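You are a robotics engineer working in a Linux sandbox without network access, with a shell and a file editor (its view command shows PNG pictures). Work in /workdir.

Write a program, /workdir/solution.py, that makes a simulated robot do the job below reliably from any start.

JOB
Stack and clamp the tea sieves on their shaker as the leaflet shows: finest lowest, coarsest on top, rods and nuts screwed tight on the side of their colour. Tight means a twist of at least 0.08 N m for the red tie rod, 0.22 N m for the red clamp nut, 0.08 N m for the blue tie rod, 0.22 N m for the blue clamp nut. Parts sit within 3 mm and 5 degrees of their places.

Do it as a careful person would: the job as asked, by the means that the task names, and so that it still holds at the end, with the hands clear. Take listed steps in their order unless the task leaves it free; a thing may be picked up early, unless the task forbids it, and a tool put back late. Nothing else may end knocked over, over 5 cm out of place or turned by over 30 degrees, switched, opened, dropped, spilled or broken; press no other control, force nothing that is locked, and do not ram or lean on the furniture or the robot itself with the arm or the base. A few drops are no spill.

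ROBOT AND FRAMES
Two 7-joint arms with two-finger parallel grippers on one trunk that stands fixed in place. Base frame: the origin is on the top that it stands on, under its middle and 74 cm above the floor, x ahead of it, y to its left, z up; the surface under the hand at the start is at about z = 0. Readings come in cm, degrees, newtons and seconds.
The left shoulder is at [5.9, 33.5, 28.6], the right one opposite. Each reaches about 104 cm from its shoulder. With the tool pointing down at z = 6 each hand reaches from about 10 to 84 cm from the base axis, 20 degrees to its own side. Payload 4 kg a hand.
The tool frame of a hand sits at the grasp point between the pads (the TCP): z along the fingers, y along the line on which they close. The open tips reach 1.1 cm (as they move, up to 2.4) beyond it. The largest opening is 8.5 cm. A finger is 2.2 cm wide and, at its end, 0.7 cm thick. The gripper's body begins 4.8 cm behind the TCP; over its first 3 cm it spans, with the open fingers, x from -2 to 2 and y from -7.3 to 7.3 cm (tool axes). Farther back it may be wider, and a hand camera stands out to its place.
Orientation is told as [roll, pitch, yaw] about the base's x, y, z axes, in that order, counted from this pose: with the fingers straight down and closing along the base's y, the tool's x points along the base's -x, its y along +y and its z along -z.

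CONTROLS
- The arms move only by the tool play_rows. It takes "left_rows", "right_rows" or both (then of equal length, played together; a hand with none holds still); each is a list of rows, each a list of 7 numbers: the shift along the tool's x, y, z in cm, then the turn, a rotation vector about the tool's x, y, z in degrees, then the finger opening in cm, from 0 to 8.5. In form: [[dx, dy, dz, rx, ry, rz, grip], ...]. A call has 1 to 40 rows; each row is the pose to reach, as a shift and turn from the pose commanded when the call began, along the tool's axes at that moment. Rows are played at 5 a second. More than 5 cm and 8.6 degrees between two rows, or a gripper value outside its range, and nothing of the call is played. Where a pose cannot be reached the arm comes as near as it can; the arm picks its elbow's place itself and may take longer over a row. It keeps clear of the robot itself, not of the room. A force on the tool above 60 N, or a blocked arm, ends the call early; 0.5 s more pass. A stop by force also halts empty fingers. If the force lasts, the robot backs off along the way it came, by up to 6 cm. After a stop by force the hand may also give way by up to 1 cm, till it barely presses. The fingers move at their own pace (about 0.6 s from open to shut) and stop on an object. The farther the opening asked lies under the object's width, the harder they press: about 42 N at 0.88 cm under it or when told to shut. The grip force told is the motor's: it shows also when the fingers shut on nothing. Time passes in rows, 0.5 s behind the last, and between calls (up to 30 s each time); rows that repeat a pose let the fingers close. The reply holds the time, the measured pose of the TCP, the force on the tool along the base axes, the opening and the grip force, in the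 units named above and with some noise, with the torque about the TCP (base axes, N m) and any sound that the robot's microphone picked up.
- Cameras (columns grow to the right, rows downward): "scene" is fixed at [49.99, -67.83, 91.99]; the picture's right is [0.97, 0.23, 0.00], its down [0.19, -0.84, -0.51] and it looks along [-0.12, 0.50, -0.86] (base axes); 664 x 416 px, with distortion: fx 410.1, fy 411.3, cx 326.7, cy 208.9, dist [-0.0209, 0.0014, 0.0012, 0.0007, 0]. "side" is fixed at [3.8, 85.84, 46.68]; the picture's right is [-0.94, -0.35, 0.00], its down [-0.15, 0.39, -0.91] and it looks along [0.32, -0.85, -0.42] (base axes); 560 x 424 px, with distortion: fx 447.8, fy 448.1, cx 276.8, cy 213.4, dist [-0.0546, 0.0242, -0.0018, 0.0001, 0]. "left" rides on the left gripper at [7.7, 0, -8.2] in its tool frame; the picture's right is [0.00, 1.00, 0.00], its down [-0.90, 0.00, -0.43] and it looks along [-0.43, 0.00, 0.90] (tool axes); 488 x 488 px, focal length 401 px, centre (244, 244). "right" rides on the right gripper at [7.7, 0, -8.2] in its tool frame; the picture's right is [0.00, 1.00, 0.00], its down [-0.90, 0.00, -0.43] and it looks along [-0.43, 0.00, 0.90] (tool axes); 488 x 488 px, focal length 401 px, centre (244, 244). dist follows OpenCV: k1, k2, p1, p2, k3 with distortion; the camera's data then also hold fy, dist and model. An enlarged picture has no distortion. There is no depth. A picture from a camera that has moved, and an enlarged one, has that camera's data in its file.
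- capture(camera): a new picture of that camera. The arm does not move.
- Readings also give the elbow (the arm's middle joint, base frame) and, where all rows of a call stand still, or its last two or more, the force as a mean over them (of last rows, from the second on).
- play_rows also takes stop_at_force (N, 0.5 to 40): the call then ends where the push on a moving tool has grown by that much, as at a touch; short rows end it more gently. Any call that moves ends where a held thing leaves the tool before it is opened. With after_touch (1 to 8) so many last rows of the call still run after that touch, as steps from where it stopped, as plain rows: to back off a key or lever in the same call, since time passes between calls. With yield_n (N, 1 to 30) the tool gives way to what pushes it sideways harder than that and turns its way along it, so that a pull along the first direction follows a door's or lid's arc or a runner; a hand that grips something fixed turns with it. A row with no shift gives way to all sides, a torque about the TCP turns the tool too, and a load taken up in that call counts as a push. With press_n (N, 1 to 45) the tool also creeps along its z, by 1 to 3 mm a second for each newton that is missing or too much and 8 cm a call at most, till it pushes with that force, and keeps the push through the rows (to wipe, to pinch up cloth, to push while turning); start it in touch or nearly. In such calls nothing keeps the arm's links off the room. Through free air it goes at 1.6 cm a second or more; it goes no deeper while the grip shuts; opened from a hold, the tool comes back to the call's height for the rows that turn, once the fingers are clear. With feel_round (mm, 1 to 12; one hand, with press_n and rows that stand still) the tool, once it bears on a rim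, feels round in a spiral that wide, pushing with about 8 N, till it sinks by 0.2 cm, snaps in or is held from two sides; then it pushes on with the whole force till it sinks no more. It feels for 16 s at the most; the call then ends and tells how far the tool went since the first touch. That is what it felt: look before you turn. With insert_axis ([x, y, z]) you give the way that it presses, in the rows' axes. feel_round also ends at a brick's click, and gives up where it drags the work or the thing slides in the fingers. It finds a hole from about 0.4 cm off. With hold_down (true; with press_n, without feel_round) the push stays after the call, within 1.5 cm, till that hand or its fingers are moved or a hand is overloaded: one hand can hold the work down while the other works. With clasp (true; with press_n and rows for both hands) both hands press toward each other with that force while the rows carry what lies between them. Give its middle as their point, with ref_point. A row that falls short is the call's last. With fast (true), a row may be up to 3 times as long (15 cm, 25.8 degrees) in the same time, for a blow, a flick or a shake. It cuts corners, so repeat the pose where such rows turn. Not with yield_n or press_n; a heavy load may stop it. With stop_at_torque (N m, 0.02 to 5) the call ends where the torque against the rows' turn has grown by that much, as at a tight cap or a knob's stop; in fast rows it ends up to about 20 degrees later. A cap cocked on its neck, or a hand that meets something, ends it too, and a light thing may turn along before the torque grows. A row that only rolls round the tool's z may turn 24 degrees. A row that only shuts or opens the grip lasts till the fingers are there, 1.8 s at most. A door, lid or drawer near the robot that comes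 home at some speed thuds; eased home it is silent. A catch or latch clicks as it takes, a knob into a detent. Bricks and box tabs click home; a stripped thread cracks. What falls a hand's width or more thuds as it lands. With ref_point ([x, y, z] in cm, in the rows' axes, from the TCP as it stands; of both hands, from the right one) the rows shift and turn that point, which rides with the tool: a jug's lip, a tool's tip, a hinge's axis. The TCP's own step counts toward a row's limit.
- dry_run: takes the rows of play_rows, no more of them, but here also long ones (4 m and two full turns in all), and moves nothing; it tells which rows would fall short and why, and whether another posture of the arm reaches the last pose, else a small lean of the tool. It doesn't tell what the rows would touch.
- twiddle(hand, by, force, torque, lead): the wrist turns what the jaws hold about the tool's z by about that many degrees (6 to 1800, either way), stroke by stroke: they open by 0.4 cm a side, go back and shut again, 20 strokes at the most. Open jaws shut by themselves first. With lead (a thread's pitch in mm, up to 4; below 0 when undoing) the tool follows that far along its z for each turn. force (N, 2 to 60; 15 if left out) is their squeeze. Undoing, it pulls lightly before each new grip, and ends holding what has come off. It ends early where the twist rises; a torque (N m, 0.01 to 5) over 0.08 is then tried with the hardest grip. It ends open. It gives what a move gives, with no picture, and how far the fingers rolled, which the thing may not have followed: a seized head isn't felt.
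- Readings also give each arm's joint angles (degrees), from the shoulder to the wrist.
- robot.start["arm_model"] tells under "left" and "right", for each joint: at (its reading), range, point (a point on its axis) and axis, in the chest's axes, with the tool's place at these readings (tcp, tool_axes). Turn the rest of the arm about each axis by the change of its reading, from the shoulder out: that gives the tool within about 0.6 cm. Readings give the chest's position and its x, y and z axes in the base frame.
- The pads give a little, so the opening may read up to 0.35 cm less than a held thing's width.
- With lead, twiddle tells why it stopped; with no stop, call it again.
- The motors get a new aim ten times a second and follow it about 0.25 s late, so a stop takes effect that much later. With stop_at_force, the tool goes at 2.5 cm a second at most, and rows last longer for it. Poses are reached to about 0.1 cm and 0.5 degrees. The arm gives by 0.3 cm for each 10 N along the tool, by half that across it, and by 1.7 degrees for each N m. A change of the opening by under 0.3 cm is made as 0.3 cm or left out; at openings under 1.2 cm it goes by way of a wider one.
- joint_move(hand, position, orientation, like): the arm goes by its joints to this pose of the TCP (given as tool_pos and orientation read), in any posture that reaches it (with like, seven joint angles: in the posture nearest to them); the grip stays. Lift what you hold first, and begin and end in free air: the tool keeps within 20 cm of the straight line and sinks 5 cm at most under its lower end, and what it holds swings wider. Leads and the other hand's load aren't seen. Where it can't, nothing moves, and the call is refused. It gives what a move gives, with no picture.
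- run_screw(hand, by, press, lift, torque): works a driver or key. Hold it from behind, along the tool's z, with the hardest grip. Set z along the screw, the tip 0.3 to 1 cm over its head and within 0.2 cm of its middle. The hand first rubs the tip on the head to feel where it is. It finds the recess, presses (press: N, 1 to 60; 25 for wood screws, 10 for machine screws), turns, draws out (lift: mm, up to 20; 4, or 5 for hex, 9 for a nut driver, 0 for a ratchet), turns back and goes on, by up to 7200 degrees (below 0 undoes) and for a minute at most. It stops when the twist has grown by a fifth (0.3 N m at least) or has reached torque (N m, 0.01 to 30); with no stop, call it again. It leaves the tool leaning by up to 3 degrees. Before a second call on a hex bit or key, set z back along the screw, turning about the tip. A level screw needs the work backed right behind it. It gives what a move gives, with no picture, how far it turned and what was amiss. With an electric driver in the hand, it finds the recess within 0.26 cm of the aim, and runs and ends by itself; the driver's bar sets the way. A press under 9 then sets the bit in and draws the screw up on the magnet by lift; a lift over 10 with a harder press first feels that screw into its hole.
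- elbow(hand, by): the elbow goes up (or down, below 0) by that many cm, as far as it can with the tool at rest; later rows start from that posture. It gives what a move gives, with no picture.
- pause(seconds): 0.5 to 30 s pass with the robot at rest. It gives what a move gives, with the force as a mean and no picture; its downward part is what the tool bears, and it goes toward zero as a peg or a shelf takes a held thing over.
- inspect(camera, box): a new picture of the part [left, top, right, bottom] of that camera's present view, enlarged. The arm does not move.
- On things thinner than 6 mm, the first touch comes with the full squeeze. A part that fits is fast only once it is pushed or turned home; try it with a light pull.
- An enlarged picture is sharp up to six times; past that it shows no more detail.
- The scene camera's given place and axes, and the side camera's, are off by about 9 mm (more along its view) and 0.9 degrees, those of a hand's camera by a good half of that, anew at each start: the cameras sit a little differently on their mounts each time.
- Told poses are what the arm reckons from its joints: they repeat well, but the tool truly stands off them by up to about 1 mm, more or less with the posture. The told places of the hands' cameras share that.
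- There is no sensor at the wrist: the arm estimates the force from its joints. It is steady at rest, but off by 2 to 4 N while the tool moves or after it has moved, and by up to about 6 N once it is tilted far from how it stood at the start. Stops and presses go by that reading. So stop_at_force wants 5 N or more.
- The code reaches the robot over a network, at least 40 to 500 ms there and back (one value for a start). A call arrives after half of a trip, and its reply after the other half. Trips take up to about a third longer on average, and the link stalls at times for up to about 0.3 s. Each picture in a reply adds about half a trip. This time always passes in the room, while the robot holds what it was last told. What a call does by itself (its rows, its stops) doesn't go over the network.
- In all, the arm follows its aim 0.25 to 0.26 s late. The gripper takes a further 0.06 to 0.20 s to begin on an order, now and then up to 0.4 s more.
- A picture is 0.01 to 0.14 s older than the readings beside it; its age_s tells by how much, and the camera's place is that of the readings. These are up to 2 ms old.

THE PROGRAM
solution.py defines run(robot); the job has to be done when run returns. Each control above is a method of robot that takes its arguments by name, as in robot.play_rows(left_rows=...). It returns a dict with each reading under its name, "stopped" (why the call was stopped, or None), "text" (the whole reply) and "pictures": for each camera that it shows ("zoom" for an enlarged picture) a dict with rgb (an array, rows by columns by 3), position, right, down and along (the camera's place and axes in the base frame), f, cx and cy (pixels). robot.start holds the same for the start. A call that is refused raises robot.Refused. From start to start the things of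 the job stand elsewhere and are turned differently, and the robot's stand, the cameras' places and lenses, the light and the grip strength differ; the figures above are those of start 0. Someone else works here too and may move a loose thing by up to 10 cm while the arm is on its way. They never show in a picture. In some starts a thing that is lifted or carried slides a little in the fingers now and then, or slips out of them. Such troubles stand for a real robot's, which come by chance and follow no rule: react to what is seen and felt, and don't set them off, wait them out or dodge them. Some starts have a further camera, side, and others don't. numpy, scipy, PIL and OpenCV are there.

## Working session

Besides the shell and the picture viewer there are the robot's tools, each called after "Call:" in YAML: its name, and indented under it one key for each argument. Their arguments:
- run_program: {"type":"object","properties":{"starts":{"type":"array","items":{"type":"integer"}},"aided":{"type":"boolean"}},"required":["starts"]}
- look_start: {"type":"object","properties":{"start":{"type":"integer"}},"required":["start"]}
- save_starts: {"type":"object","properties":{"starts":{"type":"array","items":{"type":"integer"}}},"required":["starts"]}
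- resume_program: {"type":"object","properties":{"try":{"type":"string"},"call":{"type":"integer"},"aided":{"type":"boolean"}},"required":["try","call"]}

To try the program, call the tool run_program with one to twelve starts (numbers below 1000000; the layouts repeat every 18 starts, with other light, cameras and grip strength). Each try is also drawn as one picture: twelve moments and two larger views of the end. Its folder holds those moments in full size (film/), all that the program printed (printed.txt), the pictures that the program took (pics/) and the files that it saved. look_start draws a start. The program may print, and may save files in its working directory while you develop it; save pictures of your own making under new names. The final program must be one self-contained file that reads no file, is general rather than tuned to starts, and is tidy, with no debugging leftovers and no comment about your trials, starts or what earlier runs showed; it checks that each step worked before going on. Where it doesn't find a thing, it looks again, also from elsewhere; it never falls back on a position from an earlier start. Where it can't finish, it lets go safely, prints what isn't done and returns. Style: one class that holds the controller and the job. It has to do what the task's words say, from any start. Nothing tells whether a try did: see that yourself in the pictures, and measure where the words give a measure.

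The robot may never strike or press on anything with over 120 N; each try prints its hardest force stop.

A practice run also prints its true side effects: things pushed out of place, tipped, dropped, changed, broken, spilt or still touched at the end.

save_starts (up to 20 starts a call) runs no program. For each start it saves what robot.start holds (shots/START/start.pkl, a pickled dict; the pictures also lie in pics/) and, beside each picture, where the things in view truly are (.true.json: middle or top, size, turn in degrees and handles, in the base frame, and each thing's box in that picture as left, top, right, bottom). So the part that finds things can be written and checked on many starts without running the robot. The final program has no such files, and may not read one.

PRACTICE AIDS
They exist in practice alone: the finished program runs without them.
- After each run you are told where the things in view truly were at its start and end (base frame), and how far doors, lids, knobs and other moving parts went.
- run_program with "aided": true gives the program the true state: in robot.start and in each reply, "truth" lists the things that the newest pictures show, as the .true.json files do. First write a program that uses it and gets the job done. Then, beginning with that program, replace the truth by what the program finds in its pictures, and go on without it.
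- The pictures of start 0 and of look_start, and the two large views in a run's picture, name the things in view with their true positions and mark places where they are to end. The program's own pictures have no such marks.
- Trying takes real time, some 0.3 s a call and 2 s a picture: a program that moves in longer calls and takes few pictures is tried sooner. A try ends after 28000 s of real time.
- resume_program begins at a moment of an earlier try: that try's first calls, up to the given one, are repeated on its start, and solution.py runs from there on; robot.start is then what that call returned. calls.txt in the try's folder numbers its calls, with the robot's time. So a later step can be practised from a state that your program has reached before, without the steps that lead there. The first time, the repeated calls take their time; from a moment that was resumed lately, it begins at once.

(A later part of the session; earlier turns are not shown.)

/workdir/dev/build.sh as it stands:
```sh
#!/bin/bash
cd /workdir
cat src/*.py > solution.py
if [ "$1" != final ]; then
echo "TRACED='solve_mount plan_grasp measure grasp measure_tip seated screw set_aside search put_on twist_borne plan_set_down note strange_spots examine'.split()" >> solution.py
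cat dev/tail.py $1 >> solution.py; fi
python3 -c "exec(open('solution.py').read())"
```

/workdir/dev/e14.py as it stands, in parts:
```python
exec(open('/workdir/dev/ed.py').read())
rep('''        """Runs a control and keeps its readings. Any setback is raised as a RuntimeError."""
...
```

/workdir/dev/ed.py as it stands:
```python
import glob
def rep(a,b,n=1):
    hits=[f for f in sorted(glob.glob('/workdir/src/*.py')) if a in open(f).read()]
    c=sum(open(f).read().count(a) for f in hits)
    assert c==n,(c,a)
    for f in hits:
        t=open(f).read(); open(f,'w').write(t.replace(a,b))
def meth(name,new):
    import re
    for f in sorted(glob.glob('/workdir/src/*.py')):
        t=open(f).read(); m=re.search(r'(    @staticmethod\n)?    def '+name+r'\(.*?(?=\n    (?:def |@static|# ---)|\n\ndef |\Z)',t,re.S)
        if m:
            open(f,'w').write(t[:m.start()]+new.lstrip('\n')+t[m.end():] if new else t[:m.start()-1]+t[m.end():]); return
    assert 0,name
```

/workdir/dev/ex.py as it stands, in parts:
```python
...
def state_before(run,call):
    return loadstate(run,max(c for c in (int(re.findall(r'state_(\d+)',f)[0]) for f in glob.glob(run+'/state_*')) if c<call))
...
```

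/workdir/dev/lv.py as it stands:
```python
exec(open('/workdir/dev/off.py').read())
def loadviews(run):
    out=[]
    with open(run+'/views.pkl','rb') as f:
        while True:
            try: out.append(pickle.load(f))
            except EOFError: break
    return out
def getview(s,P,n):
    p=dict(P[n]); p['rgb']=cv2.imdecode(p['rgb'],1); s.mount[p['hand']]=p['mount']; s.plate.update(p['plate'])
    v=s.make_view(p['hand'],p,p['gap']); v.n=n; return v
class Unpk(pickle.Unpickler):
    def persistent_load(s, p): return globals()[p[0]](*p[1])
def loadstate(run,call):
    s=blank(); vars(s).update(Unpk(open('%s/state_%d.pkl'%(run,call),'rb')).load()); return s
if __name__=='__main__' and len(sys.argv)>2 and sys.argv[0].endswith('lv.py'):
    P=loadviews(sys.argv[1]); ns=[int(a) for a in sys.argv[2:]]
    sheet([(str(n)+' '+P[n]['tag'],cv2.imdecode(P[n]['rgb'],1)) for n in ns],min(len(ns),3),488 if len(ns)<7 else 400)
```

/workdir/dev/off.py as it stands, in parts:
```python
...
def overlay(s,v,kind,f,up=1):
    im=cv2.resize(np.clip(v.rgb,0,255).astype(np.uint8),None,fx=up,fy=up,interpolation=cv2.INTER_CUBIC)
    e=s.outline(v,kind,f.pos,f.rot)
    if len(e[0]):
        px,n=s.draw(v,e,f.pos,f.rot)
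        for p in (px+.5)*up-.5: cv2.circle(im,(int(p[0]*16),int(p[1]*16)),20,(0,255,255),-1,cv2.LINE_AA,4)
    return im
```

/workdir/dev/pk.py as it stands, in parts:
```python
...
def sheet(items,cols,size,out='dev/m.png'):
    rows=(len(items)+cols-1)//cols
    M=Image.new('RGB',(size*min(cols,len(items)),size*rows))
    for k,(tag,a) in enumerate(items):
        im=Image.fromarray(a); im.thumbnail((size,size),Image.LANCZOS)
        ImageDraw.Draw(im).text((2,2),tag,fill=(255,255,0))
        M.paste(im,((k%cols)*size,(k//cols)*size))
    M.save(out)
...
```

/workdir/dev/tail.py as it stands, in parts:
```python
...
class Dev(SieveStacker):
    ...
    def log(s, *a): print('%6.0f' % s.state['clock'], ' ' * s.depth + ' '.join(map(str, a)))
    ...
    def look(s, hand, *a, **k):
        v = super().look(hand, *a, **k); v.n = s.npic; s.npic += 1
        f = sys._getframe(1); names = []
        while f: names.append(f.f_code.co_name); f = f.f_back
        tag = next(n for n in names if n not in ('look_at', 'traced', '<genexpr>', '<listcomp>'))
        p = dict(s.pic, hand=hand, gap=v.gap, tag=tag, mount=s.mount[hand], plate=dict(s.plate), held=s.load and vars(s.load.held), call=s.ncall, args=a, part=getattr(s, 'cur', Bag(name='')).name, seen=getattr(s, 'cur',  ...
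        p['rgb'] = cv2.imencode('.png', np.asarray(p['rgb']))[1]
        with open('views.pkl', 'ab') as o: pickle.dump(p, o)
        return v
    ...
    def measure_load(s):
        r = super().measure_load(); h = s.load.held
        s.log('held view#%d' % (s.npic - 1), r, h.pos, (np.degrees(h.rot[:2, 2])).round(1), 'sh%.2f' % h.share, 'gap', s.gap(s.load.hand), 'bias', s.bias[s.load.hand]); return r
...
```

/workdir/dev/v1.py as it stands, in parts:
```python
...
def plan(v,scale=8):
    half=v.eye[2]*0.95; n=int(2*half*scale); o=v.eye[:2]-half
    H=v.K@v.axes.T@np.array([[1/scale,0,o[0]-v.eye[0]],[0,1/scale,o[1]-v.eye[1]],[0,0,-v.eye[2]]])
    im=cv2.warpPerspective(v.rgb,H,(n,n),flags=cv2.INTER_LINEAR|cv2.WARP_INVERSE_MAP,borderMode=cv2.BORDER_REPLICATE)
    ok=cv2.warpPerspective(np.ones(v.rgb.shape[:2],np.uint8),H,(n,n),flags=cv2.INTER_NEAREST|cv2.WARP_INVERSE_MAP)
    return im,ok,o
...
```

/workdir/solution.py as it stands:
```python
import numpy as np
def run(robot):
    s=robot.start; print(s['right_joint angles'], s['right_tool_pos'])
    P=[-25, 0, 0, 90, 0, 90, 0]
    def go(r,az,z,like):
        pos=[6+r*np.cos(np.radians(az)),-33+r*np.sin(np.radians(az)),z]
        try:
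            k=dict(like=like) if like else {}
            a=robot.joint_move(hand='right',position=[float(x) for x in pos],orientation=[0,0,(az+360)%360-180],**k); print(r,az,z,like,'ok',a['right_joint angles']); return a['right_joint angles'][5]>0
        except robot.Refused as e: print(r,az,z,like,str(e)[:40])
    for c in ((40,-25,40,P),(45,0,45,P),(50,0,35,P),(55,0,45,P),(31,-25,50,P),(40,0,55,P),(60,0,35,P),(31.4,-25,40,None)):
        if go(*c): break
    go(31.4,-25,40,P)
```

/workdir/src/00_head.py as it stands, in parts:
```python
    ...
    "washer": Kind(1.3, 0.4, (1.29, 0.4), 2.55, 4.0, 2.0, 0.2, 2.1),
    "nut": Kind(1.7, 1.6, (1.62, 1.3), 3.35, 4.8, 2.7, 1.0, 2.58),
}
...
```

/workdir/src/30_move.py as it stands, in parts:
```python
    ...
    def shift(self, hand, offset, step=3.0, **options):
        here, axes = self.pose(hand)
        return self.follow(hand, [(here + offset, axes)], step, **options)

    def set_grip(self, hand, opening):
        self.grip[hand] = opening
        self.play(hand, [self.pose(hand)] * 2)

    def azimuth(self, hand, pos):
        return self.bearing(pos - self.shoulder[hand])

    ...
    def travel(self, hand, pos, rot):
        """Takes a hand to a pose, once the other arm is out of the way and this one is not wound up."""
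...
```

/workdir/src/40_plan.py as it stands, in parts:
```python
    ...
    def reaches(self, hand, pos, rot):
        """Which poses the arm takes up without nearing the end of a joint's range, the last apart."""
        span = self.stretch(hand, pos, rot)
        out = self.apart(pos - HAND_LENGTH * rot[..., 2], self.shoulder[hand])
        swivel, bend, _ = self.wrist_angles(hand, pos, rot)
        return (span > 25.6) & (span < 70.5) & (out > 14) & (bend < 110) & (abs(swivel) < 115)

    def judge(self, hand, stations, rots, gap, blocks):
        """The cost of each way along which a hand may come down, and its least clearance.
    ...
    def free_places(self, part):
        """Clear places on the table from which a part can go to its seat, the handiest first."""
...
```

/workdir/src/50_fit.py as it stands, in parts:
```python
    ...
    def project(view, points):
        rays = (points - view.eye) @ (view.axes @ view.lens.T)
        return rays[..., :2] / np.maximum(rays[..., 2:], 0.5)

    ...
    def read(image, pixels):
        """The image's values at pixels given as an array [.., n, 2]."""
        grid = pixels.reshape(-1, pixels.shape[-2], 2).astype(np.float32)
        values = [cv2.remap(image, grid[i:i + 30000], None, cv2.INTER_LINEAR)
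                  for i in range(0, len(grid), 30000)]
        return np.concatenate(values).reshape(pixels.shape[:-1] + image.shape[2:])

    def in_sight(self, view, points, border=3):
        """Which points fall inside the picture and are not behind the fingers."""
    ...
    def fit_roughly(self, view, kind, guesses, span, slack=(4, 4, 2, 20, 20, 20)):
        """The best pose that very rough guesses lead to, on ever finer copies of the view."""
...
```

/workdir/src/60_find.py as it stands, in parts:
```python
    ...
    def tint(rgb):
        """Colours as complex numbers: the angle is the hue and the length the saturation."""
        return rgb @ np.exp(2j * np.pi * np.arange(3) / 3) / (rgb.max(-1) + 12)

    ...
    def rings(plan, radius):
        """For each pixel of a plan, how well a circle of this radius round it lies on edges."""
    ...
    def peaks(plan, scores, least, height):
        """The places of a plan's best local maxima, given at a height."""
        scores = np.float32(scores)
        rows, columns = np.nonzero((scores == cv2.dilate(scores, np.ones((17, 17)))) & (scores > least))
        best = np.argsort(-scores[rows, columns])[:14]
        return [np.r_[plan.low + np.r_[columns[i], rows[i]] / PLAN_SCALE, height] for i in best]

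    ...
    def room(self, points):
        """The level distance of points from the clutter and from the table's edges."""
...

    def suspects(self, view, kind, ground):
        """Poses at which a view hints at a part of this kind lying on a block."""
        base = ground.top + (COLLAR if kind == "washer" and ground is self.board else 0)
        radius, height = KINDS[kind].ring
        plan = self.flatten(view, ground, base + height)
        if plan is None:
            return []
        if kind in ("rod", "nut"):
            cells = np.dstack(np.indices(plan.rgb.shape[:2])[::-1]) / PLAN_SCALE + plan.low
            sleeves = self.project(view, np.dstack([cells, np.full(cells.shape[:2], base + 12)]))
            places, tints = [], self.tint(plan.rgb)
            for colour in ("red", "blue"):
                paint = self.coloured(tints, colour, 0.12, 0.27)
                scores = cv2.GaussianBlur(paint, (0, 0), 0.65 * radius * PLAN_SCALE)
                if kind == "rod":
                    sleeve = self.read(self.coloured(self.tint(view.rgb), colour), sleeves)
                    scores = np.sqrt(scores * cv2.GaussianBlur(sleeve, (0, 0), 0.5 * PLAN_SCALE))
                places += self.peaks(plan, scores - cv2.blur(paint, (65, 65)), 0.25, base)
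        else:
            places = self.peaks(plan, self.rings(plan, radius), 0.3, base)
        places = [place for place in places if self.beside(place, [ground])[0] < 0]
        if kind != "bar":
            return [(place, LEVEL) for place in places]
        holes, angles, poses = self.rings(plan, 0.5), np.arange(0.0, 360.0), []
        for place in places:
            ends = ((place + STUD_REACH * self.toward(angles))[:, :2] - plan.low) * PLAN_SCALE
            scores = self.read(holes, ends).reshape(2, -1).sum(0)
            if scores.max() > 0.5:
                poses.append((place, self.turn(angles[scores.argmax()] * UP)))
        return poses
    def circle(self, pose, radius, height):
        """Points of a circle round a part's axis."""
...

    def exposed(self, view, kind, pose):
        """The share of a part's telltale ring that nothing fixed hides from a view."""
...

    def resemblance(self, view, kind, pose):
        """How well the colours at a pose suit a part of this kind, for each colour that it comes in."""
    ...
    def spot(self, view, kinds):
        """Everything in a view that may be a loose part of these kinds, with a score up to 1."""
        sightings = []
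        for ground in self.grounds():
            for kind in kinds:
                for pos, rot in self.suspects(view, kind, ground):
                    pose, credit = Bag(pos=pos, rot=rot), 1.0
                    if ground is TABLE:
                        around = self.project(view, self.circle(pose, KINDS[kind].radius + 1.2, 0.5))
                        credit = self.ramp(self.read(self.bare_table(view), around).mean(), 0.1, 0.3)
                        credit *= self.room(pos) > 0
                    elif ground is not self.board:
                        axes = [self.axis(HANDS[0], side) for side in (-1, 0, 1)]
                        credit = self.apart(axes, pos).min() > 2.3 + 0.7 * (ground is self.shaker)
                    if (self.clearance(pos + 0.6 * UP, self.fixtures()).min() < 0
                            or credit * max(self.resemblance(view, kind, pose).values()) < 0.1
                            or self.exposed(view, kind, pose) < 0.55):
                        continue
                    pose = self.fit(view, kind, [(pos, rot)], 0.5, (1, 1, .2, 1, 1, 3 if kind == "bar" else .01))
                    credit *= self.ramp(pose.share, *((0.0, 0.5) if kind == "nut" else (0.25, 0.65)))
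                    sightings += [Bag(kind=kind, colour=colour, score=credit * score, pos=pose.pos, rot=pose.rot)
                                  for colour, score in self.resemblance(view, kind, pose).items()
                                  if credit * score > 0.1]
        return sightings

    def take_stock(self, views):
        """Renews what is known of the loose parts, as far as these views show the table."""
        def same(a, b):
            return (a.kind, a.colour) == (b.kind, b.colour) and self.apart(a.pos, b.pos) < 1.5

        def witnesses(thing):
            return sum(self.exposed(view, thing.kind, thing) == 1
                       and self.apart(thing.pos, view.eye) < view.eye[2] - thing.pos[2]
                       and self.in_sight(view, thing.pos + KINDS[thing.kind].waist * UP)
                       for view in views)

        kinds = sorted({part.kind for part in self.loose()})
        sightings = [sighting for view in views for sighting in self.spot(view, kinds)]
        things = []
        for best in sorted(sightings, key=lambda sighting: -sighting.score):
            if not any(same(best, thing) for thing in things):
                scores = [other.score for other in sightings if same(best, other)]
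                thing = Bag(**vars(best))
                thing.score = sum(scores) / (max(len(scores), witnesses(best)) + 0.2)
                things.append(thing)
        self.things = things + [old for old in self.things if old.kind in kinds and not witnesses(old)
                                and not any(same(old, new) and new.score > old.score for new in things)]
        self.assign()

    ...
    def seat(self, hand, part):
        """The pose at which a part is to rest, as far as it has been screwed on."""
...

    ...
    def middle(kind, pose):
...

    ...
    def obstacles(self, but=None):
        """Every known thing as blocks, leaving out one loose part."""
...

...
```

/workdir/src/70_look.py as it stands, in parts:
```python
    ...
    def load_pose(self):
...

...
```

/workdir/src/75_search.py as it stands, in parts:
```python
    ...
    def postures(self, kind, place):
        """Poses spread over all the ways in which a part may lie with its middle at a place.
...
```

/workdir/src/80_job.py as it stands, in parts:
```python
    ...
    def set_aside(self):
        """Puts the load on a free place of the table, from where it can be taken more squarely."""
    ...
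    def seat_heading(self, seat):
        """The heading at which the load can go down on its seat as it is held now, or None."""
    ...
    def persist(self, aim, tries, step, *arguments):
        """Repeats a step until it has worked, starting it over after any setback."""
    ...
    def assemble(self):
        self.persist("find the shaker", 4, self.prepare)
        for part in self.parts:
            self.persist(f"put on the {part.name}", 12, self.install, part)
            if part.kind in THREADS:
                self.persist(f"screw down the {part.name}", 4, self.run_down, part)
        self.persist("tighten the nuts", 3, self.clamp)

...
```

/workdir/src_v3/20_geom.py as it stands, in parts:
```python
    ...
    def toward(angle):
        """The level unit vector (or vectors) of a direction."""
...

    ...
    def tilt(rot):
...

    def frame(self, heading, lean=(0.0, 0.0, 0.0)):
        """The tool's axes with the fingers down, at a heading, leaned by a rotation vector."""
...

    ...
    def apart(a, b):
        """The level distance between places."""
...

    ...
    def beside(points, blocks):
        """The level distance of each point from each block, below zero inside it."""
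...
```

View /workdir/dev/m.png

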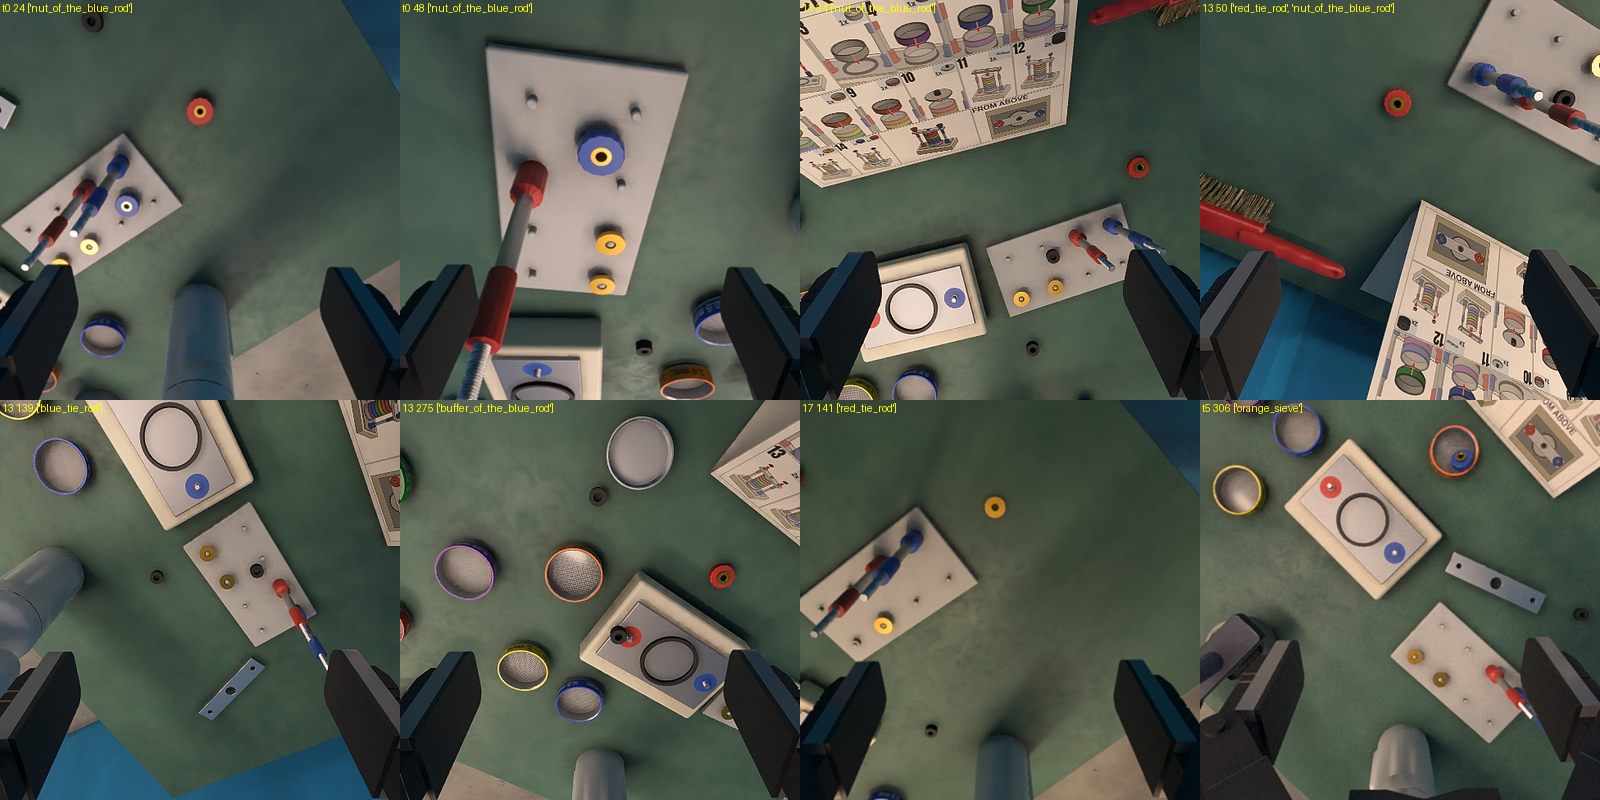

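```bash
cd /workdir && cat > dev/t.py <<'E'
exec(open('/workdir/dev/ex.py').read())
for run,ns in (('runs/022_start0',(24,46,48)),('runs/022_start9',(73,)),('runs/022_start17',(72,))):
  P=loadviews(run)
  for n in ns:
    s=state_before(run,P[n]['call']); v=getview(s,P,n); kind={73:'washer',72:'sieve'}.get(n,'nut')
    print(n,[(x.colour,x.pos,round(x.score,2)) for x in s.spot(v,[kind])])
    if kind=='nut':
      for pos,rot in s.suspects(v,'nut',s.board):
        pose=Bag(pos=pos,rot=rot); print('   ',pos,s.resemblance(v,'nut',pose),s.exposed(v,'nut',pose),s.fit(v,'nut',[(pos,rot)],.5,(1,1,.2,1,1,.01)).share)
E
python3 dev/t.py; grep -h -m1 "stock" runs/022_start{0,13}/log.txt | grep -o "nut_of_the_blue.*\|blue_tie[^p]*"; grep -h  "stock" runs/022_start13/log.txt | grep -o "nut_of_the_blue_rod:\[[^a-z]*" | head -5
```

```text
24 [('red', array([ 30.06, -55.01,  -0.01]), np.float64(0.98)), ('blue', array([ 14.05, -19.79,  -0.  ]), np.float64(0.32)), ('red', array([ 32.29, -28.72,   0.98]), np.float64(0.13)), ('blue', array([ 32.56, -42.68,   1.01]), np.float64(0.33)), ('blue', array([ 31.04, -36.47,   0.99]), np.float64(0.3))]
    [ 31.57 -28.18   1.  ] {'red': np.float64(0.8933695823809157), 'blue': np.float64(3.5717785646978913e-16)} 1.0 0.21787088
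    [ 32.95 -36.43   1.  ] {'red': np.float64(0.8976953431244339), 'blue': np.float64(5.634758276741038e-16)} 1.0 0.3610957
    [ 32.2  -42.81   1.  ] {'red': np.float64(3.373592103215962e-48), 'blue': np.float64(0.6509527646697206)} 1.0 0.30322623
    [ 30.82 -36.43   1.  ] {'red': np.float64(3.4850464208414135e-46), 'blue': np.float64(0.674749388095446)} 1.0 0.2767983
46 [('blue', array([ 15.26, -18.23,   0.01]), np.float64(0.3)), ('red', array([ 32.15, -37.02,   0.96]), np.float64(0.27)), ('blue', array([ 27.62, -40.26,   0.94]), np.float64(0.14))]
    [ 32.57 -36.56   1.  ] {'red': np.float64(0.39717599512121005), 'blue': np.float64(3.5742144338832235e-16)} 1.0 0.25076067
    [ 36.82 -24.56   1.  ] {'red': np.float64(0.0813236186322591), 'blue': np.float64(1.556553505186631e-16)} 1.0 0.23592745
    [ 27.57 -39.93   1.  ] {'red': np.float64(1.956480212847225e-47), 'blue': np.float64(0.9825386848847191)} 1.0 0.22689727
48 [('blue', array([ 15.03, -18.97,  -0.03]), np.float64(0.54)), ('red', array([ 32.47, -36.01,   1.05]), np.float64(0.25)), ('blue', array([ 27.64, -40.27,   0.94]), np.float64(0.18))]
    [ 32.7  -36.43   1.  ] {'red': np.float64(0.30424686110605215), 'blue': np.float64(2.5548384074481235e-16)} 1.0 0.23039371
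    [ 36.95 -24.56   1.  ] {'red': np.float64(0.06390810017476799), 'blue': np.float64(1.12318572349776e-16)} 1.0 0.22372544
    [ 27.57 -39.93   1.  ] {'red': np.float64(8.973223691428868e-48), 'blue': np.float64(0.9876177710703479)} 1.0 0.25627112
73 [('brass', array([ 23.7 , -34.31,   1.8 ]), np.float64(1.0))]
72 [('orange', array([22.27, 14.04,  0.05]), np.float64(0.14)), ('yellow', array([22.27, 14.04,  0.05]), np.float64(0.73)), ('steel', array([22.27, 14.04,  0.05]), np.float64(0.22)), ('red', array([35.86,  2.91,  0.01]), np.float64(0.28)), ('orange', array([35.86,  2.91,  0.01]), np.float64(0.78)), ('steel', array([35.86,  2.91,  0.01]), np.float64(0.16)), ('red', array([ 4.79, 20.18,  0.07]), np.float64(0.65)), ('orange', array([ 4.79, 20.18,  0.07]), np.float64(0.13)), ('steel', array([48.57, -2.77,  0.03]), np.float64(0.79)), ('steel', array([15.06, -7.2 ,  0.04]), np.float64(0.68))]
blue_tie_rod:[ 32.  -42.6   1. ]0.82 receiver_
nut_of_the_blue_rod:[ 27.4 -39.1   1. ]0.61
blue_tie_rod:[ 39.1 -59.4   1. ]0.89 receiver_
nut_of_the_blue_rod:[  8.  -48.2   0. ]0.89
nut_of_the_blue_rod:[  8.  -48.2   0. ]0.89
nut_of_the_blue_rod:[ 43.1 -55.4  -0. ]0.25
nut_of_the_blue_rod:[ 35.9 -65.7  -0. ]0.31
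nut_of_the_blue_rod:[ 35.4 -59.    1. ]0.22
nut_of_the_blue_rod:[  8.  -48.3   0. ]0.90
```

```bash
cd /workdir && cat > dev/t.py <<'E'
exec(open('/workdir/dev/ex.py').read())
run='runs/022_start0'; P=loadviews(run); ims=[]
for n in (5,6,7,24,46,48):
    s=state_before(run,max(P[n]['call'],90)); v=getview(s,P,n); m=np.array([27.5,-39.6,1.8])
    if not s.in_sight(v,m): continue
    f=s.fit_roughly(v,'nut',s.postures('nut',m),2); c=s.project(v,s.middle('nut',f)).astype(int)
    t=s.tint(s.read(v.rgb,s.project(v,s.circle(f,1.15,1.6))))
    print(n,f.pos,s.tilt(f.rot),f.share,np.median(abs(t)),np.median(np.angle(t,deg=True)))
    ims.append((str(n),cv2.getRectSubPix(overlay(s,v,'nut',f,4),(320,320),tuple(map(float,4*c)))))
sheet(ims,6,260)
E
python3 dev/t.py; grep -h "measure view#.* nut" runs/013_start0/log.txt | cut -c1-170 | tail -6
```

```text
5 [ 27.28 -39.02   0.86] 5.727829631815869 0.7108058 0.5525058056727492 -134.0433206682636
6 [ 28.14 -39.35   2.56] 17.12824989098008 0.71495587 0.3166667803130113 -122.40872136986235
7 [ 26.61 -38.86  -0.76] 16.204224087093635 0.8101848 0.3934636583370822 -126.75069212135183
24 [ 27.5  -39.34   1.53] 2.3722760078859206 0.72066045 0.26496056113344524 -118.02695115881461
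46 [ 27.42 -39.17   1.08] 0.6570706925437747 0.72609705 0.35160324467852433 -125.5055595115862
48 [ 27.41 -39.16   1.04] 1.1193953177768519 0.7551786 0.3540816164064118 -125.56750190584839
```

View /workdir/dev/m.png

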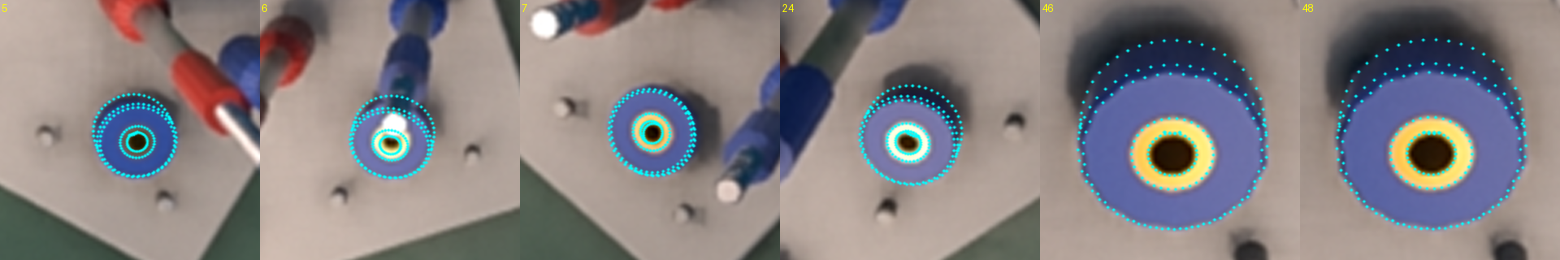

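```bash
cd /workdir && cat > dev/nutreg.py <<'E'
exec(open('/workdir/dev/ex.py').read())
T=[];F=[]
for run in sorted(glob.glob('runs/020*'))+['runs/022_start0']:
    P=loadviews(run); true={}
    calls=sorted(int(re.findall(r'state_(\d+)',f)[0]) for f in glob.glob(run+'/state_*')); s=loadstate(run,calls[0])
    for q in s.parts[-2:]: true[q.colour]=q.seen.pos if q.seen else UP*999
    row=[]
    for n,p in enumerate(P):
        if p['args'] or not (n<8 or p['tag'] in('approach','search') and (p['call']>calls[-3] or '022' in run)) : continue
        if len(row)>16: break
        st=loadstate(run,max([c for c in calls if c<p['call']]+[calls[0]])); v=getview(st,P,n); S=st.spot(v,['nut'])
        for c,pos in true.items():
            if st.exposed(v,'nut',Bag(pos=pos,rot=LEVEL))==1 and st.apart(pos,v.eye)<v.eye[2]: row.append(max([x.score for x in S if x.colour==c and st.apart(x.pos,pos)<1.5]+[0]))
        F+= [x.score for x in S if st.apart(x.pos,true[x.colour])>12 and min(st.apart(x.pos,q.seen.pos) for q in s.parts if q.seen)>5]
    T+=row; print(run[-2:],np.sort(row)[:6],end=' ')
print('\ntrue',len(T),np.percentile(T,[2,5,10,25,50]),'false',np.sort(F)[::-1][:12])
E
python3 dev/nutreg.py > /tmp/a.txt & sleep 8; cat > dev/e15.py <<'E'
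exec(open('/workdir/dev/ed.py').read())
rep('Kind(1.7, 1.6, (1.62, 1.3)','Kind(1.7, 1.6, (1.62, 1.5)')
rep('''        if kind in ("rod", "nut"):
            cells''','''        places = [] if kind == "rod" else self.peaks(plan, self.rings(plan, radius), 0.3, base)
        if kind in ("rod", "nut"):
            cells''')
rep('places, tints = [], self.tint(plan.rgb)','tints = self.tint(plan.rgb)')
rep('''        else:
            places = self.peaks(plan, self.rings(plan, radius), 0.3, base)
        places = [place for place in places if self.beside(place, [ground])[0] < 0]''','''        places = [place for i, place in enumerate(places) if self.beside(place, [ground])[0] < 0
                  and all(self.apart(place, other) > 0.8 for other in places[:i])]''')
rep('''pose = self.fit(view, kind, [(pos, rot)], 0.5, (1, 1, .2, 1, 1, 3 if kind == "bar" else .01))''','''pose = self.fit(view, kind, [(pos, rot)], 0.9 if kind == "nut" else 0.5,
                                    (1, 1, .2, 1, 1, 3 if kind == "bar" else .01))''')
rep('((0.0, 0.5) if kind == "nut"','((0.1, 0.55) if kind == "nut"')
rep('''if old.kind in kinds and not witnesses(old)
''','''if old.kind in kinds
                                and (old.kind == "rod" and old.score > 0.5 or not witnesses(old))
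''')
E
python3 dev/e15.py; python3 dev/nutreg.py; wait; cat /tmp/a.txt
```

```text
t1 [0.85 0.89 0.9  0.9  0.9  0.91] 10 [0.94 0.98 0.98 0.99 1.   1.  ] 12 [0.89 0.93 0.93 0.99 1.   1.  ] 15 [0.   0.97 0.98 0.99 1.   1.  ] 16 [0.   0.93 0.96 0.96 0.97 0.97] 17 [0.89 0.9  0.91 0.91 0.91 0.92] t2 [0.9  0.92 0.93 0.99 1.   1.  ] t7 [0.92 0.92 0.93 0.93 0.93 0.97] t8 [0.82 0.91 0.92 0.94 0.96 0.99] t0 [0.   0.   0.   0.   0.75 0.8 ] 
true 115 [0.   0.52 0.89 0.92 0.97] false [0.98 0.36 0.27 0.25 0.24 0.17 0.13 0.1 ]
t1 [0.89 0.9  0.9  0.9  0.94 0.95] 10 [0.94 0.98 0.98 0.99 1.   1.  ] 12 [0.89 0.93 0.99 1.   1.   1.  ] 15 [0.   0.97 0.98 0.99 1.   1.  ] 16 [0.   0.93 0.96 0.96 0.97 0.97] 17 [0.89 0.9  0.91 0.91 0.91 0.92] t2 [0.9  0.93 0.99 1.   1.   1.  ] t7 [0.92 0.92 0.92 0.93 0.93 0.97] t8 [0.82 0.91 0.92 0.94 0.96 0.99] t0 [0. 0. 0. 0. 0. 0.] 
true 115 [0.   0.   0.89 0.93 0.98] false [0.98 0.46 0.33 0.28 0.26 0.24 0.17 0.13]
```

```bash
cd /workdir && cat > dev/x_toss.py <<'E'
class Extra(Dev):
    def assemble(s):
        s.persist("find the shaker", 4, s.prepare); s.rng = np.random.default_rng(int(s.state['clock'] * 100))
        for i, times in ((13, 3), (15, 5), (11, 3), (9, 2), (3 + int(s.rng.integers(6)), 2), (10, 2), (int(s.rng.integers(2)), 2)):
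            part = s.parts[i]
            for k in range(times + 1):
                s.toss = k < times
                if s.state['clock'] > 2600: return
                s.limit = s.state['clock'] + 450
                try: s.persist(part.name, 6, s.install, part)
                except LookupError as e: s.limit = 1e9; s.log('FAILED', e); s.persist('x', 3, s.finish); break
        s.limit = 1e9
    limit = 1e9
    def look(s, *a, **k):
        if s.state['clock'] > s.limit and not s.load: raise LookupError('time')
        return super().look(*a, **k)
    def seated(s, hand, part): raise StopIteration
    def install(s, part):
        try: return super().install(part)
        except StopIteration: part.astray, part.last_place = s.toss, s.pose(part.hand)[0]; return True
    def put_on(s):
        part = s.load; s.measure_load()
        if s.seat_heading(s.seat(part.hand, part)) is None: return False
        s.log('INHAND', [(t['name'], round(abs(t['tilt'] - s.tilt(s.load_pose().rot)))) for t in s.pic['truth'] or [] if np.linalg.norm(t['centre'] - s.middle(part.kind, s.load_pose())) < 2])
        if not s.toss: s.set_aside(); return True
        tilt = s.rng.choice([0, s.rng.uniform(15, 40), s.rng.uniform(40, 95)]) if part.kind in ('nut', 'buffer', 'washer') else s.rng.uniform(50, 105)
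        places = [p for p in s.free_places(part) if s.room(p) > 14 and p[0] > 18 and s.apart(p, s.shaker) < 40] or s.free_places(part)
        for _ in range(3000):
            place = places[s.rng.integers(len(places))]; az = s.azimuth(part.hand, place); tilt *= .999; rot = s.frame(az, tilt * s.toward(az - 90))
            pos = place + (s.rng.uniform(14, 26) + (12 if part.kind == 'rod' else 0)) * UP
            if s.reaches(part.hand, pos, rot) and s.apart(pos - 31 * rot[:, 2], s.shoulder[part.hand]) > 27 and s.judge(part.hand, pos[None, None], rot[None], 8.5, s.obstacles())[1][0] > 2: break
        s.shift(part.hand, 12 * UP); s.travel(part.hand, pos, rot); s.log('TOSS', pos, tilt); s.load = None; s.set_grip(part.hand, 8.5); return True
E
sed -i "s/not in ('look_at', 'traced'/not in ('look', 'look_at', 'traced'/" dev/tail.py; sed -i "s/out.append('\\\\n   toss@%s'%w\[0\])/out.append('\\\\n   toss@%s(%s)'%(w[0],w[-1].split('.')[0]))/" dev/ts.py; dev/build.sh dev/x_toss.py
```

```text
(no output)
```

Call:
run_program:
  starts: [0,5,9,13,17]
  aided: true

```text
start 0: the program ran to its end; ended at 2546 s after 1010 calls; force stops 0; side effects: sv rod blue on the floor; sv bar was dropped, not set down; sv lid was dropped, not set down; sv sieve was dropped, not set down; sv rod blue was dropped, not set down; picture: runs/024_start0/film.png
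truly, at the start (base frame, cm): steel receiver pan middle [49.3, 12.1, 1.3], turned 22.0 degrees; purple test sieve middle [30.6, 16.5, 1.3], turned -61.0 degrees; blue test sieve middle [12.6, -16.7, 1.3], turned -77.0 degrees; green test sieve middle [46.9, 39.2, 1.3], turned 13.0 degrees; yellow test sieve middle [12.1, 15.2, 1.3], turned 90.0 degrees; orange test sieve middle [14.6, -0.4, 1.3], turned 48.0 degrees; red test sieve middle [23.3, 37.4, 1.3], turned 124.0 degrees; sieve lid middle [54.3, 25.0, 1.4], turned -168.0 degrees; clamp bar middle [54.0, -35.0, 0.6], turned 11.0 degrees; rubber buffer middle [21.4, -8.8, 0.6], turned 109.0 degrees; brass washer middle [27.2, -23.9, 2.0], turned -97.0 degrees; rubber buffer middle [45.6, -52.6, 0.6], turned 87.0 degrees; brass washer middle [26.5, -29.8, 2.0], turned -97.0 degrees; red tie rod middle [32.8, -36.6, 10.1], turned -97.0 degrees; blue tie rod middle [32.1, -42.6, 10.1], turned -97.0 degrees; red clamp nut middle [49.3, -19.5, 0.8], turned 146.0 degrees
truly, at the end (base frame, cm): steel receiver pan middle [49.3, 12.1, 1.3], turned 22.0 degrees; purple test sieve middle [30.6, 16.5, 1.3], turned -61.0 degrees; blue test sieve middle [12.6, -16.7, 1.3], turned -77.0 degrees; green test sieve middle [47.9, 41.1, 1.3], turned 15.0 degrees; yellow test sieve middle [12.1, 15.2, 1.3], turned 90.0 degrees; orange test sieve middle [41.9, 20.9, 1.3], turned -146.0 degrees; red test sieve middle [23.8, 38.3, 1.3], turned 119.0 degrees; sieve lid middle [51.9, 27.0, 1.4], turned -166.0 degrees; clamp bar middle [36.2, -57.0, 0.6], turned 142.0 degrees; rubber buffer middle [21.4, -8.8, 0.6], turned 109.0 degrees; brass washer middle [27.2, -23.9, 2.0], turned -97.0 degrees; rubber buffer middle [34.1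, 43.0, 0.6], turned -29.0 degrees; brass washer middle [42.0, -45.0, 0.2], turned 107.0 degrees; red tie rod middle [32.8, -36.6, 10.1], turned -97.0 degrees; blue tie rod middle [-17.2, 13.9, -73.0], turned -137.0 degrees; red clamp nut middle [33.9, 29.0, 0.8], turned -73.0 degrees

start 5: the program ran to its end; ended at 1638 s after 897 calls; force stops 0; side effects: sv rod blue was dropped, not set down; sv sieve was dropped, not set down; sv lid was dropped, not set down; sv bar was dropped, not set down; picture: runs/024_start5/film.png
truly, at the start (base frame, cm): steel receiver pan middle [42.5, 26.0, 1.3], turned -13.0 degrees; purple test sieve middle [30.8, 28.8, 1.3], turned -45.0 degrees; blue test sieve middle [32.2, 17.9, 1.3], turned -178.0 degrees; green test sieve middle [30.7, 40.7, 1.3], turned -49.0 degrees; yellow test sieve middle [18.4, 18.0, 1.3], turned -22.0 degrees; orange test sieve middle [47.6, -2.0, 1.3], turned 119.0 degrees; red test sieve middle [17.9, 44.4, 1.3], turned 132.0 degrees; sieve lid middle [49.1, 39.4, 1.4], turned 133.0 degrees; clamp bar middle [38.3, -22.6, 0.6], turned -69.0 degrees; rubber buffer middle [45.2, -37.0, 0.6], turned 106.0 degrees; brass washer middle [19.6, -21.8, 2.0], turned -87.0 degrees; rubber buffer middle [54.0, -30.0, 0.6], turned 58.0 degrees; brass washer middle [20.0, -27.8, 2.0], turned -87.0 degrees; red tie rod middle [27.3, -33.4, 10.1], turned -87.0 degrees; blue tie rod middle [27.7, -39.4, 10.1], turned -87.0 degrees; red clamp nut middle [12.2, 1.4, 0.8], turned 107.0 degrees
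truly, at the end (base frame, cm): steel receiver pan middle [49.0, 25.5, 1.3], turned -21.0 degrees; purple test sieve middle [30.8, 28.8, 1.3], turned -45.0 degrees; blue test sieve middle [32.2, 17.9, 1.3], turned -178.0 degrees; green test sieve middle [42.0, 53.1, 1.3], turned -47.0 degrees; yellow test sieve middle [18.4, 18.0, 1.3], turned -22.0 degrees; orange test sieve middle [47.6, -2.0, 1.3], turned 119.0 degrees; red test sieve middle [17.9, 44.4, 1.3], turned 132.0 degrees; sieve lid middle [46.1, 41.1, 1.4], turned 115.0 degrees; clamp bar middle [40.0, -51.0, 0.6], turned -28.0 degrees; rubber buffer middle [44.0, -39.0, 0.6], turned -5.0 degrees; brass washer middle [42.1, 15.0, 0.2], turned -134.0 degrees; rubber buffer middle [54.0, -30.0, 0.6], turned 58.0 degrees; brass washer middle [20.0, -27.8, 2.0], turned -87.0 degrees; red tie rod middle [27.3, -33.4, 10.1], turned -87.0 degrees; blue tie rod middle [42.2, -26.8, 9.1], turned 34.0 degrees; red clamp nut middle [32.0, 53.1, 0.8], turned 107.0 degrees

start 9: the program ran to its end; ended at 2308 s after 1080 calls; force stops 0; side effects: sv rod red was dropped, not set down; sv bar was dropped, not set down; sv sieve was dropped, not set down; sv lid was dropped, not set down; picture: runs/024_start9/film.png
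truly, at the start (base frame, cm): steel receiver pan middle [47.9, 5.5, 1.3], turned -91.0 degrees; purple test sieve middle [33.5, 8.2, 1.3], turned -38.0 degrees; blue test sieve middle [15.0, -8.2, 1.3], turned -155.0 degrees; green test sieve middle [31.2, 27.7, 1.3], turned -108.0 degrees; yellow test sieve middle [20.9, 10.9, 1.3], turned -43.0 degrees; orange test sieve middle [46.0, -34.4, 1.3], turned 57.0 degrees; red test sieve middle [8.7, 17.4, 1.3], turned -2.0 degrees; sieve lid middle [54.9, 19.6, 1.4], turned -128.0 degrees; clamp bar middle [42.3, -54.8, 0.6], turned 116.0 degrees; rubber buffer middle [54.0, -41.3, 0.6], turned 94.0 degrees; brass washer middle [23.4, -34.4, 2.0], turned -101.0 degrees; rubber buffer middle [22.6, -23.5, 0.6], turned 36.0 degrees; brass washer middle [22.2, -40.3, 2.0], turned -101.0 degrees; red tie rod middle [28.0, -47.5, 10.1], turned -101.0 degrees; blue tie rod middle [26.9, -53.4, 10.1], turned -101.0 degrees; red clamp nut middle [15.4, -17.9, 0.8], turned -49.0 degrees
truly, at the end (base frame, cm):

start 13: the program ran to its end; ended at 2847 s after 1277 calls; force stops 0; side effects: sv rod blue was dropped, not set down; sv sieve was dropped, not set down; sv lid was dropped, not set down; sv bar was dropped, not set down; picture: runs/024_start13/film.png
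truly, at the start (base frame, cm): steel receiver pan middle [53.4, -5.6, 1.3], turned 156.0 degrees; purple test sieve middle [28.9, 4.6, 1.3], turned -30.0 degrees; blue test sieve middle [18.4, -20.3, 1.3], turned -64.0 degrees; green test sieve middle [33.8, 18.6, 1.3], turned 87.0 degrees; yellow test sieve middle [19.3, -9.4, 1.3], turned -4.0 degrees; orange test sieve middle [36.8, -7.4, 1.3], turned -46.0 degrees; red test sieve middle [14.6, 11.5, 1.3], turned 135.0 degrees; sieve lid middle [55.6, 10.6, 1.4], turned 18.0 degrees; clamp bar middle [20.7, -70.2, 0.6], turned -155.0 degrees; rubber buffer middle [20.8, -42.0, 0.6], turned 65.0 degrees; brass washer middle [30.6, -42.2, 2.0], turned -85.0 degrees; rubber buffer middle [36.4, -49.0, 1.6], turned 119.0 degrees; brass washer middle [31.2, -48.1, 2.0], turned -85.0 degrees; red tie rod middle [38.7, -53.5, 10.1], turned -85.0 degrees; blue tie rod middle [39.2, -59.5, 10.1], turned -85.0 degrees; red clamp nut middle [50.0, -35.5, 0.8], turned 58.0 degrees
truly, at the end (base frame, cm):

start 17: the program ran to its end; ended at 2650 s after 1217 calls; force stops 0; side effects: sv lid was dropped, not set down; sv bar was dropped, not set down; sv rod red was dropped, not set down; sv sieve was dropped, not set down; picture: runs/024_start17/film.png
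truly, at the start (base frame, cm): steel receiver pan middle [48.6, -2.7, 1.3], turned 154.0 degrees; purple test sieve middle [34.0, 15.4, 1.3], turned -48.0 degrees; blue test sieve middle [14.6, -7.1, 1.3], turned 155.0 degrees; green test sieve middle [30.5, 28.0, 1.3], turned -69.0 degrees; yellow test sieve middle [22.2, 14.2, 1.3], turned -15.0 degrees; orange test sieve middle [35.8, 3.0, 1.3], turned -45.0 degrees; red test sieve middle [4.8, 20.3, 1.3], turned -51.0 degrees; sieve lid middle [47.9, 22.3, 1.4], turned -42.0 degrees; clamp bar middle [49.7, -19.3, 0.6], turned -114.0 degrees; rubber buffer middle [19.6, -29.4, 0.6], turned 18.0 degrees; brass washer middle [39.4, -37.7, 2.0], turned -104.0 degrees; rubber buffer middle [53.0, -37.2, 0.6], turned -22.0 degrees; brass washer middle [37.9, -43.5, 2.0], turned -104.0 degrees; red tie rod middle [43.3, -51.0, 10.1], turned -104.0 degrees; blue tie rod middle [41.9, -56.8, 10.1], turned -104.0 degrees; red clamp nut middle [27.6, -42.5, 0.8], turned -156.0 degrees
truly, at the end (base frame, cm):
```

```bash
cd /workdir && python3 dev/ts.py '024*' 230 > /tmp/ts.txt; grep -cE "toss@[0-9]+\([0-9]+\) (T[0-9/]+ )+n[0-9]+,[0-9.]+ (T[0-9/]+ )*g-?[0-9]+\+ H[0-5] (sd0 )?$" /tmp/ts.txt; grep -vE "toss@[0-9]+\([0-9]+\) (T[0-9/]+ )+n[0-9]+,[0-9.]+ (T[0-9/]+ )*g-?[0-9]+\+ H[0-5] (sd0 ?)?$" /tmp/ts.txt | sed -E 's/@[0-9]+: g-?[0-9]+\+ H[0-5] $//; s/ of (the )?red rod//g' | awk '/^   /{print; next} {printf "%s ", $0}'
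```

```text
36
## 024_start0  washer     toss@228(24) T0/180 n0,0.82 g0+ H180 
nut     toss@489(19) T180 n180,0.81 n180,0.84 g155+ sd180 n180,0.98 g135+ sd180 T180 n180,0.93 g135+ sd180 T180 n180,0.93 g135+ sd180 n180,0.96 g135+ sd180 n180,0.98 g135+ [896 FAILED could not nut] sd180 
buffer     toss@964(19) T0/90 n90,0.92 g55+ sd0 g0+ H180 
   toss@1112(0) T0/180 n0,0.99 g0+ H179 
lid  orange sieve     toss@1580(50) T0 g0+ H0 sd0 
clamp bar     toss@1955(43) T180 n0,1.05 g0+ H180 sd0 
blue tie rod     toss@2077(57) T92 [2531 FAILED time]
## 024_start13  washer     toss@180(34) T180/0 n0,0.88 g0+ H180 
nut  buffer     toss@877(40) T90/0 [1330 FAILED time] 
lid @1336: g0+ H0/90     toss@1370(46) T180 n178,1.03 g135+ sd60 T0 n0,0.98 g0+ H0 
yellow sieve     toss@1702(45) T0 g20+ H0 
   toss@1884(45) T0 n0,0.80 g0+ H0 sd0 [yellow sieve has left fingers] T0 g0+ H0 sd0 
clamp bar     toss@2168(43) T180 n4,1.08 g10+ H180 
   toss@2210(43) T180 n3,1.03 g0+ H180 sd0 
blue tie rod     toss@2579(61) T92 n90,0.82 g80x g115+ sd90 n92,0.86 g90+ sd0 g0+ H sd0
## 024_start17  washer  nut     toss@373(47) T90 n90,0.86 g65+ sd0 g0+ H1 
   toss@509(24) T180 n180,1.05 g135+ sd180 n180,1.03 g135+ sd180 T180 n180,1.01 g135+ sd180 T180 n180,1.03 g135+ sd180 T180 n180,1.04 g135+ sd180 n180,1.04 g135+ [921 FAILED could not nut] sd180 
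buffer @945: g0+ H     toss@978(0) n0,1.00 g0+ H 
   toss@1039(50) n0,0.91 g-19+ H 
   toss@1120(28) n90,0.92 g65+ sd0 [1594 FAILED time] 
lid @1598: g0+ H     toss@1635(55) n0,0.95 g0+ H 
   toss@1702(50) n0,0.86 g0+ H sd0 
blue sieve @1756: g0+ H     toss@1789(55) n180,0.80 g135+ sd60 n0,1.04 g0+ H 
   toss@1965(55) n180,0.76 g135+ sd60 n0,1.03 g0+ H sd0 
clamp bar @2275: g0+ H     toss@2311(23) n0,0.87 g0+ H 
   toss@2367(23) n0,0.88 g0+ H sd0 
red tie rod @2428: g0+ H     toss@2463(24) n90,0.82 g70+ H 
   toss@2582(37) n0,1.16 g0+ H sd0
## 024_start5  washer     toss@166(32) T180/0 n0,1.11 g0+ H180 
   toss@242(0) T180/0 n0,0.99 g0+ H180 [washer has left fingers] T180/0 n11,1.10 g20+ H178 
nut     toss@427(21) T180 n180,1.14 g135+ sd180 T180 n180,0.99 g135+ sd180 n180,0.99 g135! [nut has left fingers] T180 n180,1.05 g135+ sd180 T180 n180,1.01 g135+ sd180 n180,1.07 g135+ [716 FAILED could not nut] sd
buffer     toss@819(51) T90/0 n90,0.86 g60+ sd0 g0+ H179 
   toss@1033(0) T180/0 n0,0.89 g0+ H180 sd0 
lid  green sieve  clamp bar     toss@1380(34) T180 n0,0.89 g0+ H180 sd0 
blue tie rod  ## 024_start9  washer  nut     toss@349(25) T180 n180,1.04 n180,0.92 n180,0.82 g160+ sd180 T180 n180,1.08 g135+ sd180 n180,1.10 g135+ sd180 T180 n180,1.08 [810 FAILED time] 
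buffer     toss@926(28) T0/90 n90,0.83 [left hand did not get to its place (out of reach)] g120+ sd55 T0/0 n0,0.98 g0+ H0 
   toss@1130(30) T0/90 n90,0.97 g45+ sd0 g0+ H0 sd0 
lid  orange sieve     toss@1587(66) T0 n0,0.85 g30+ sd0 g0+ H0 sd0 
clamp bar     toss@1759(34) T180 n5,1.05 g0+ H180 sd0 
red tie rod @1800: g0+ H     toss@1830(18) n84,0.97 g-95x g-90x g10+ sd0 g-90x g-90x g-125x [fingers find no hold on red tie rod] g-90x g-90x g-125x g-125x g-90x [left hand did not get to its place (out of reach)] [2295 FAILED could not red tie rod]
```

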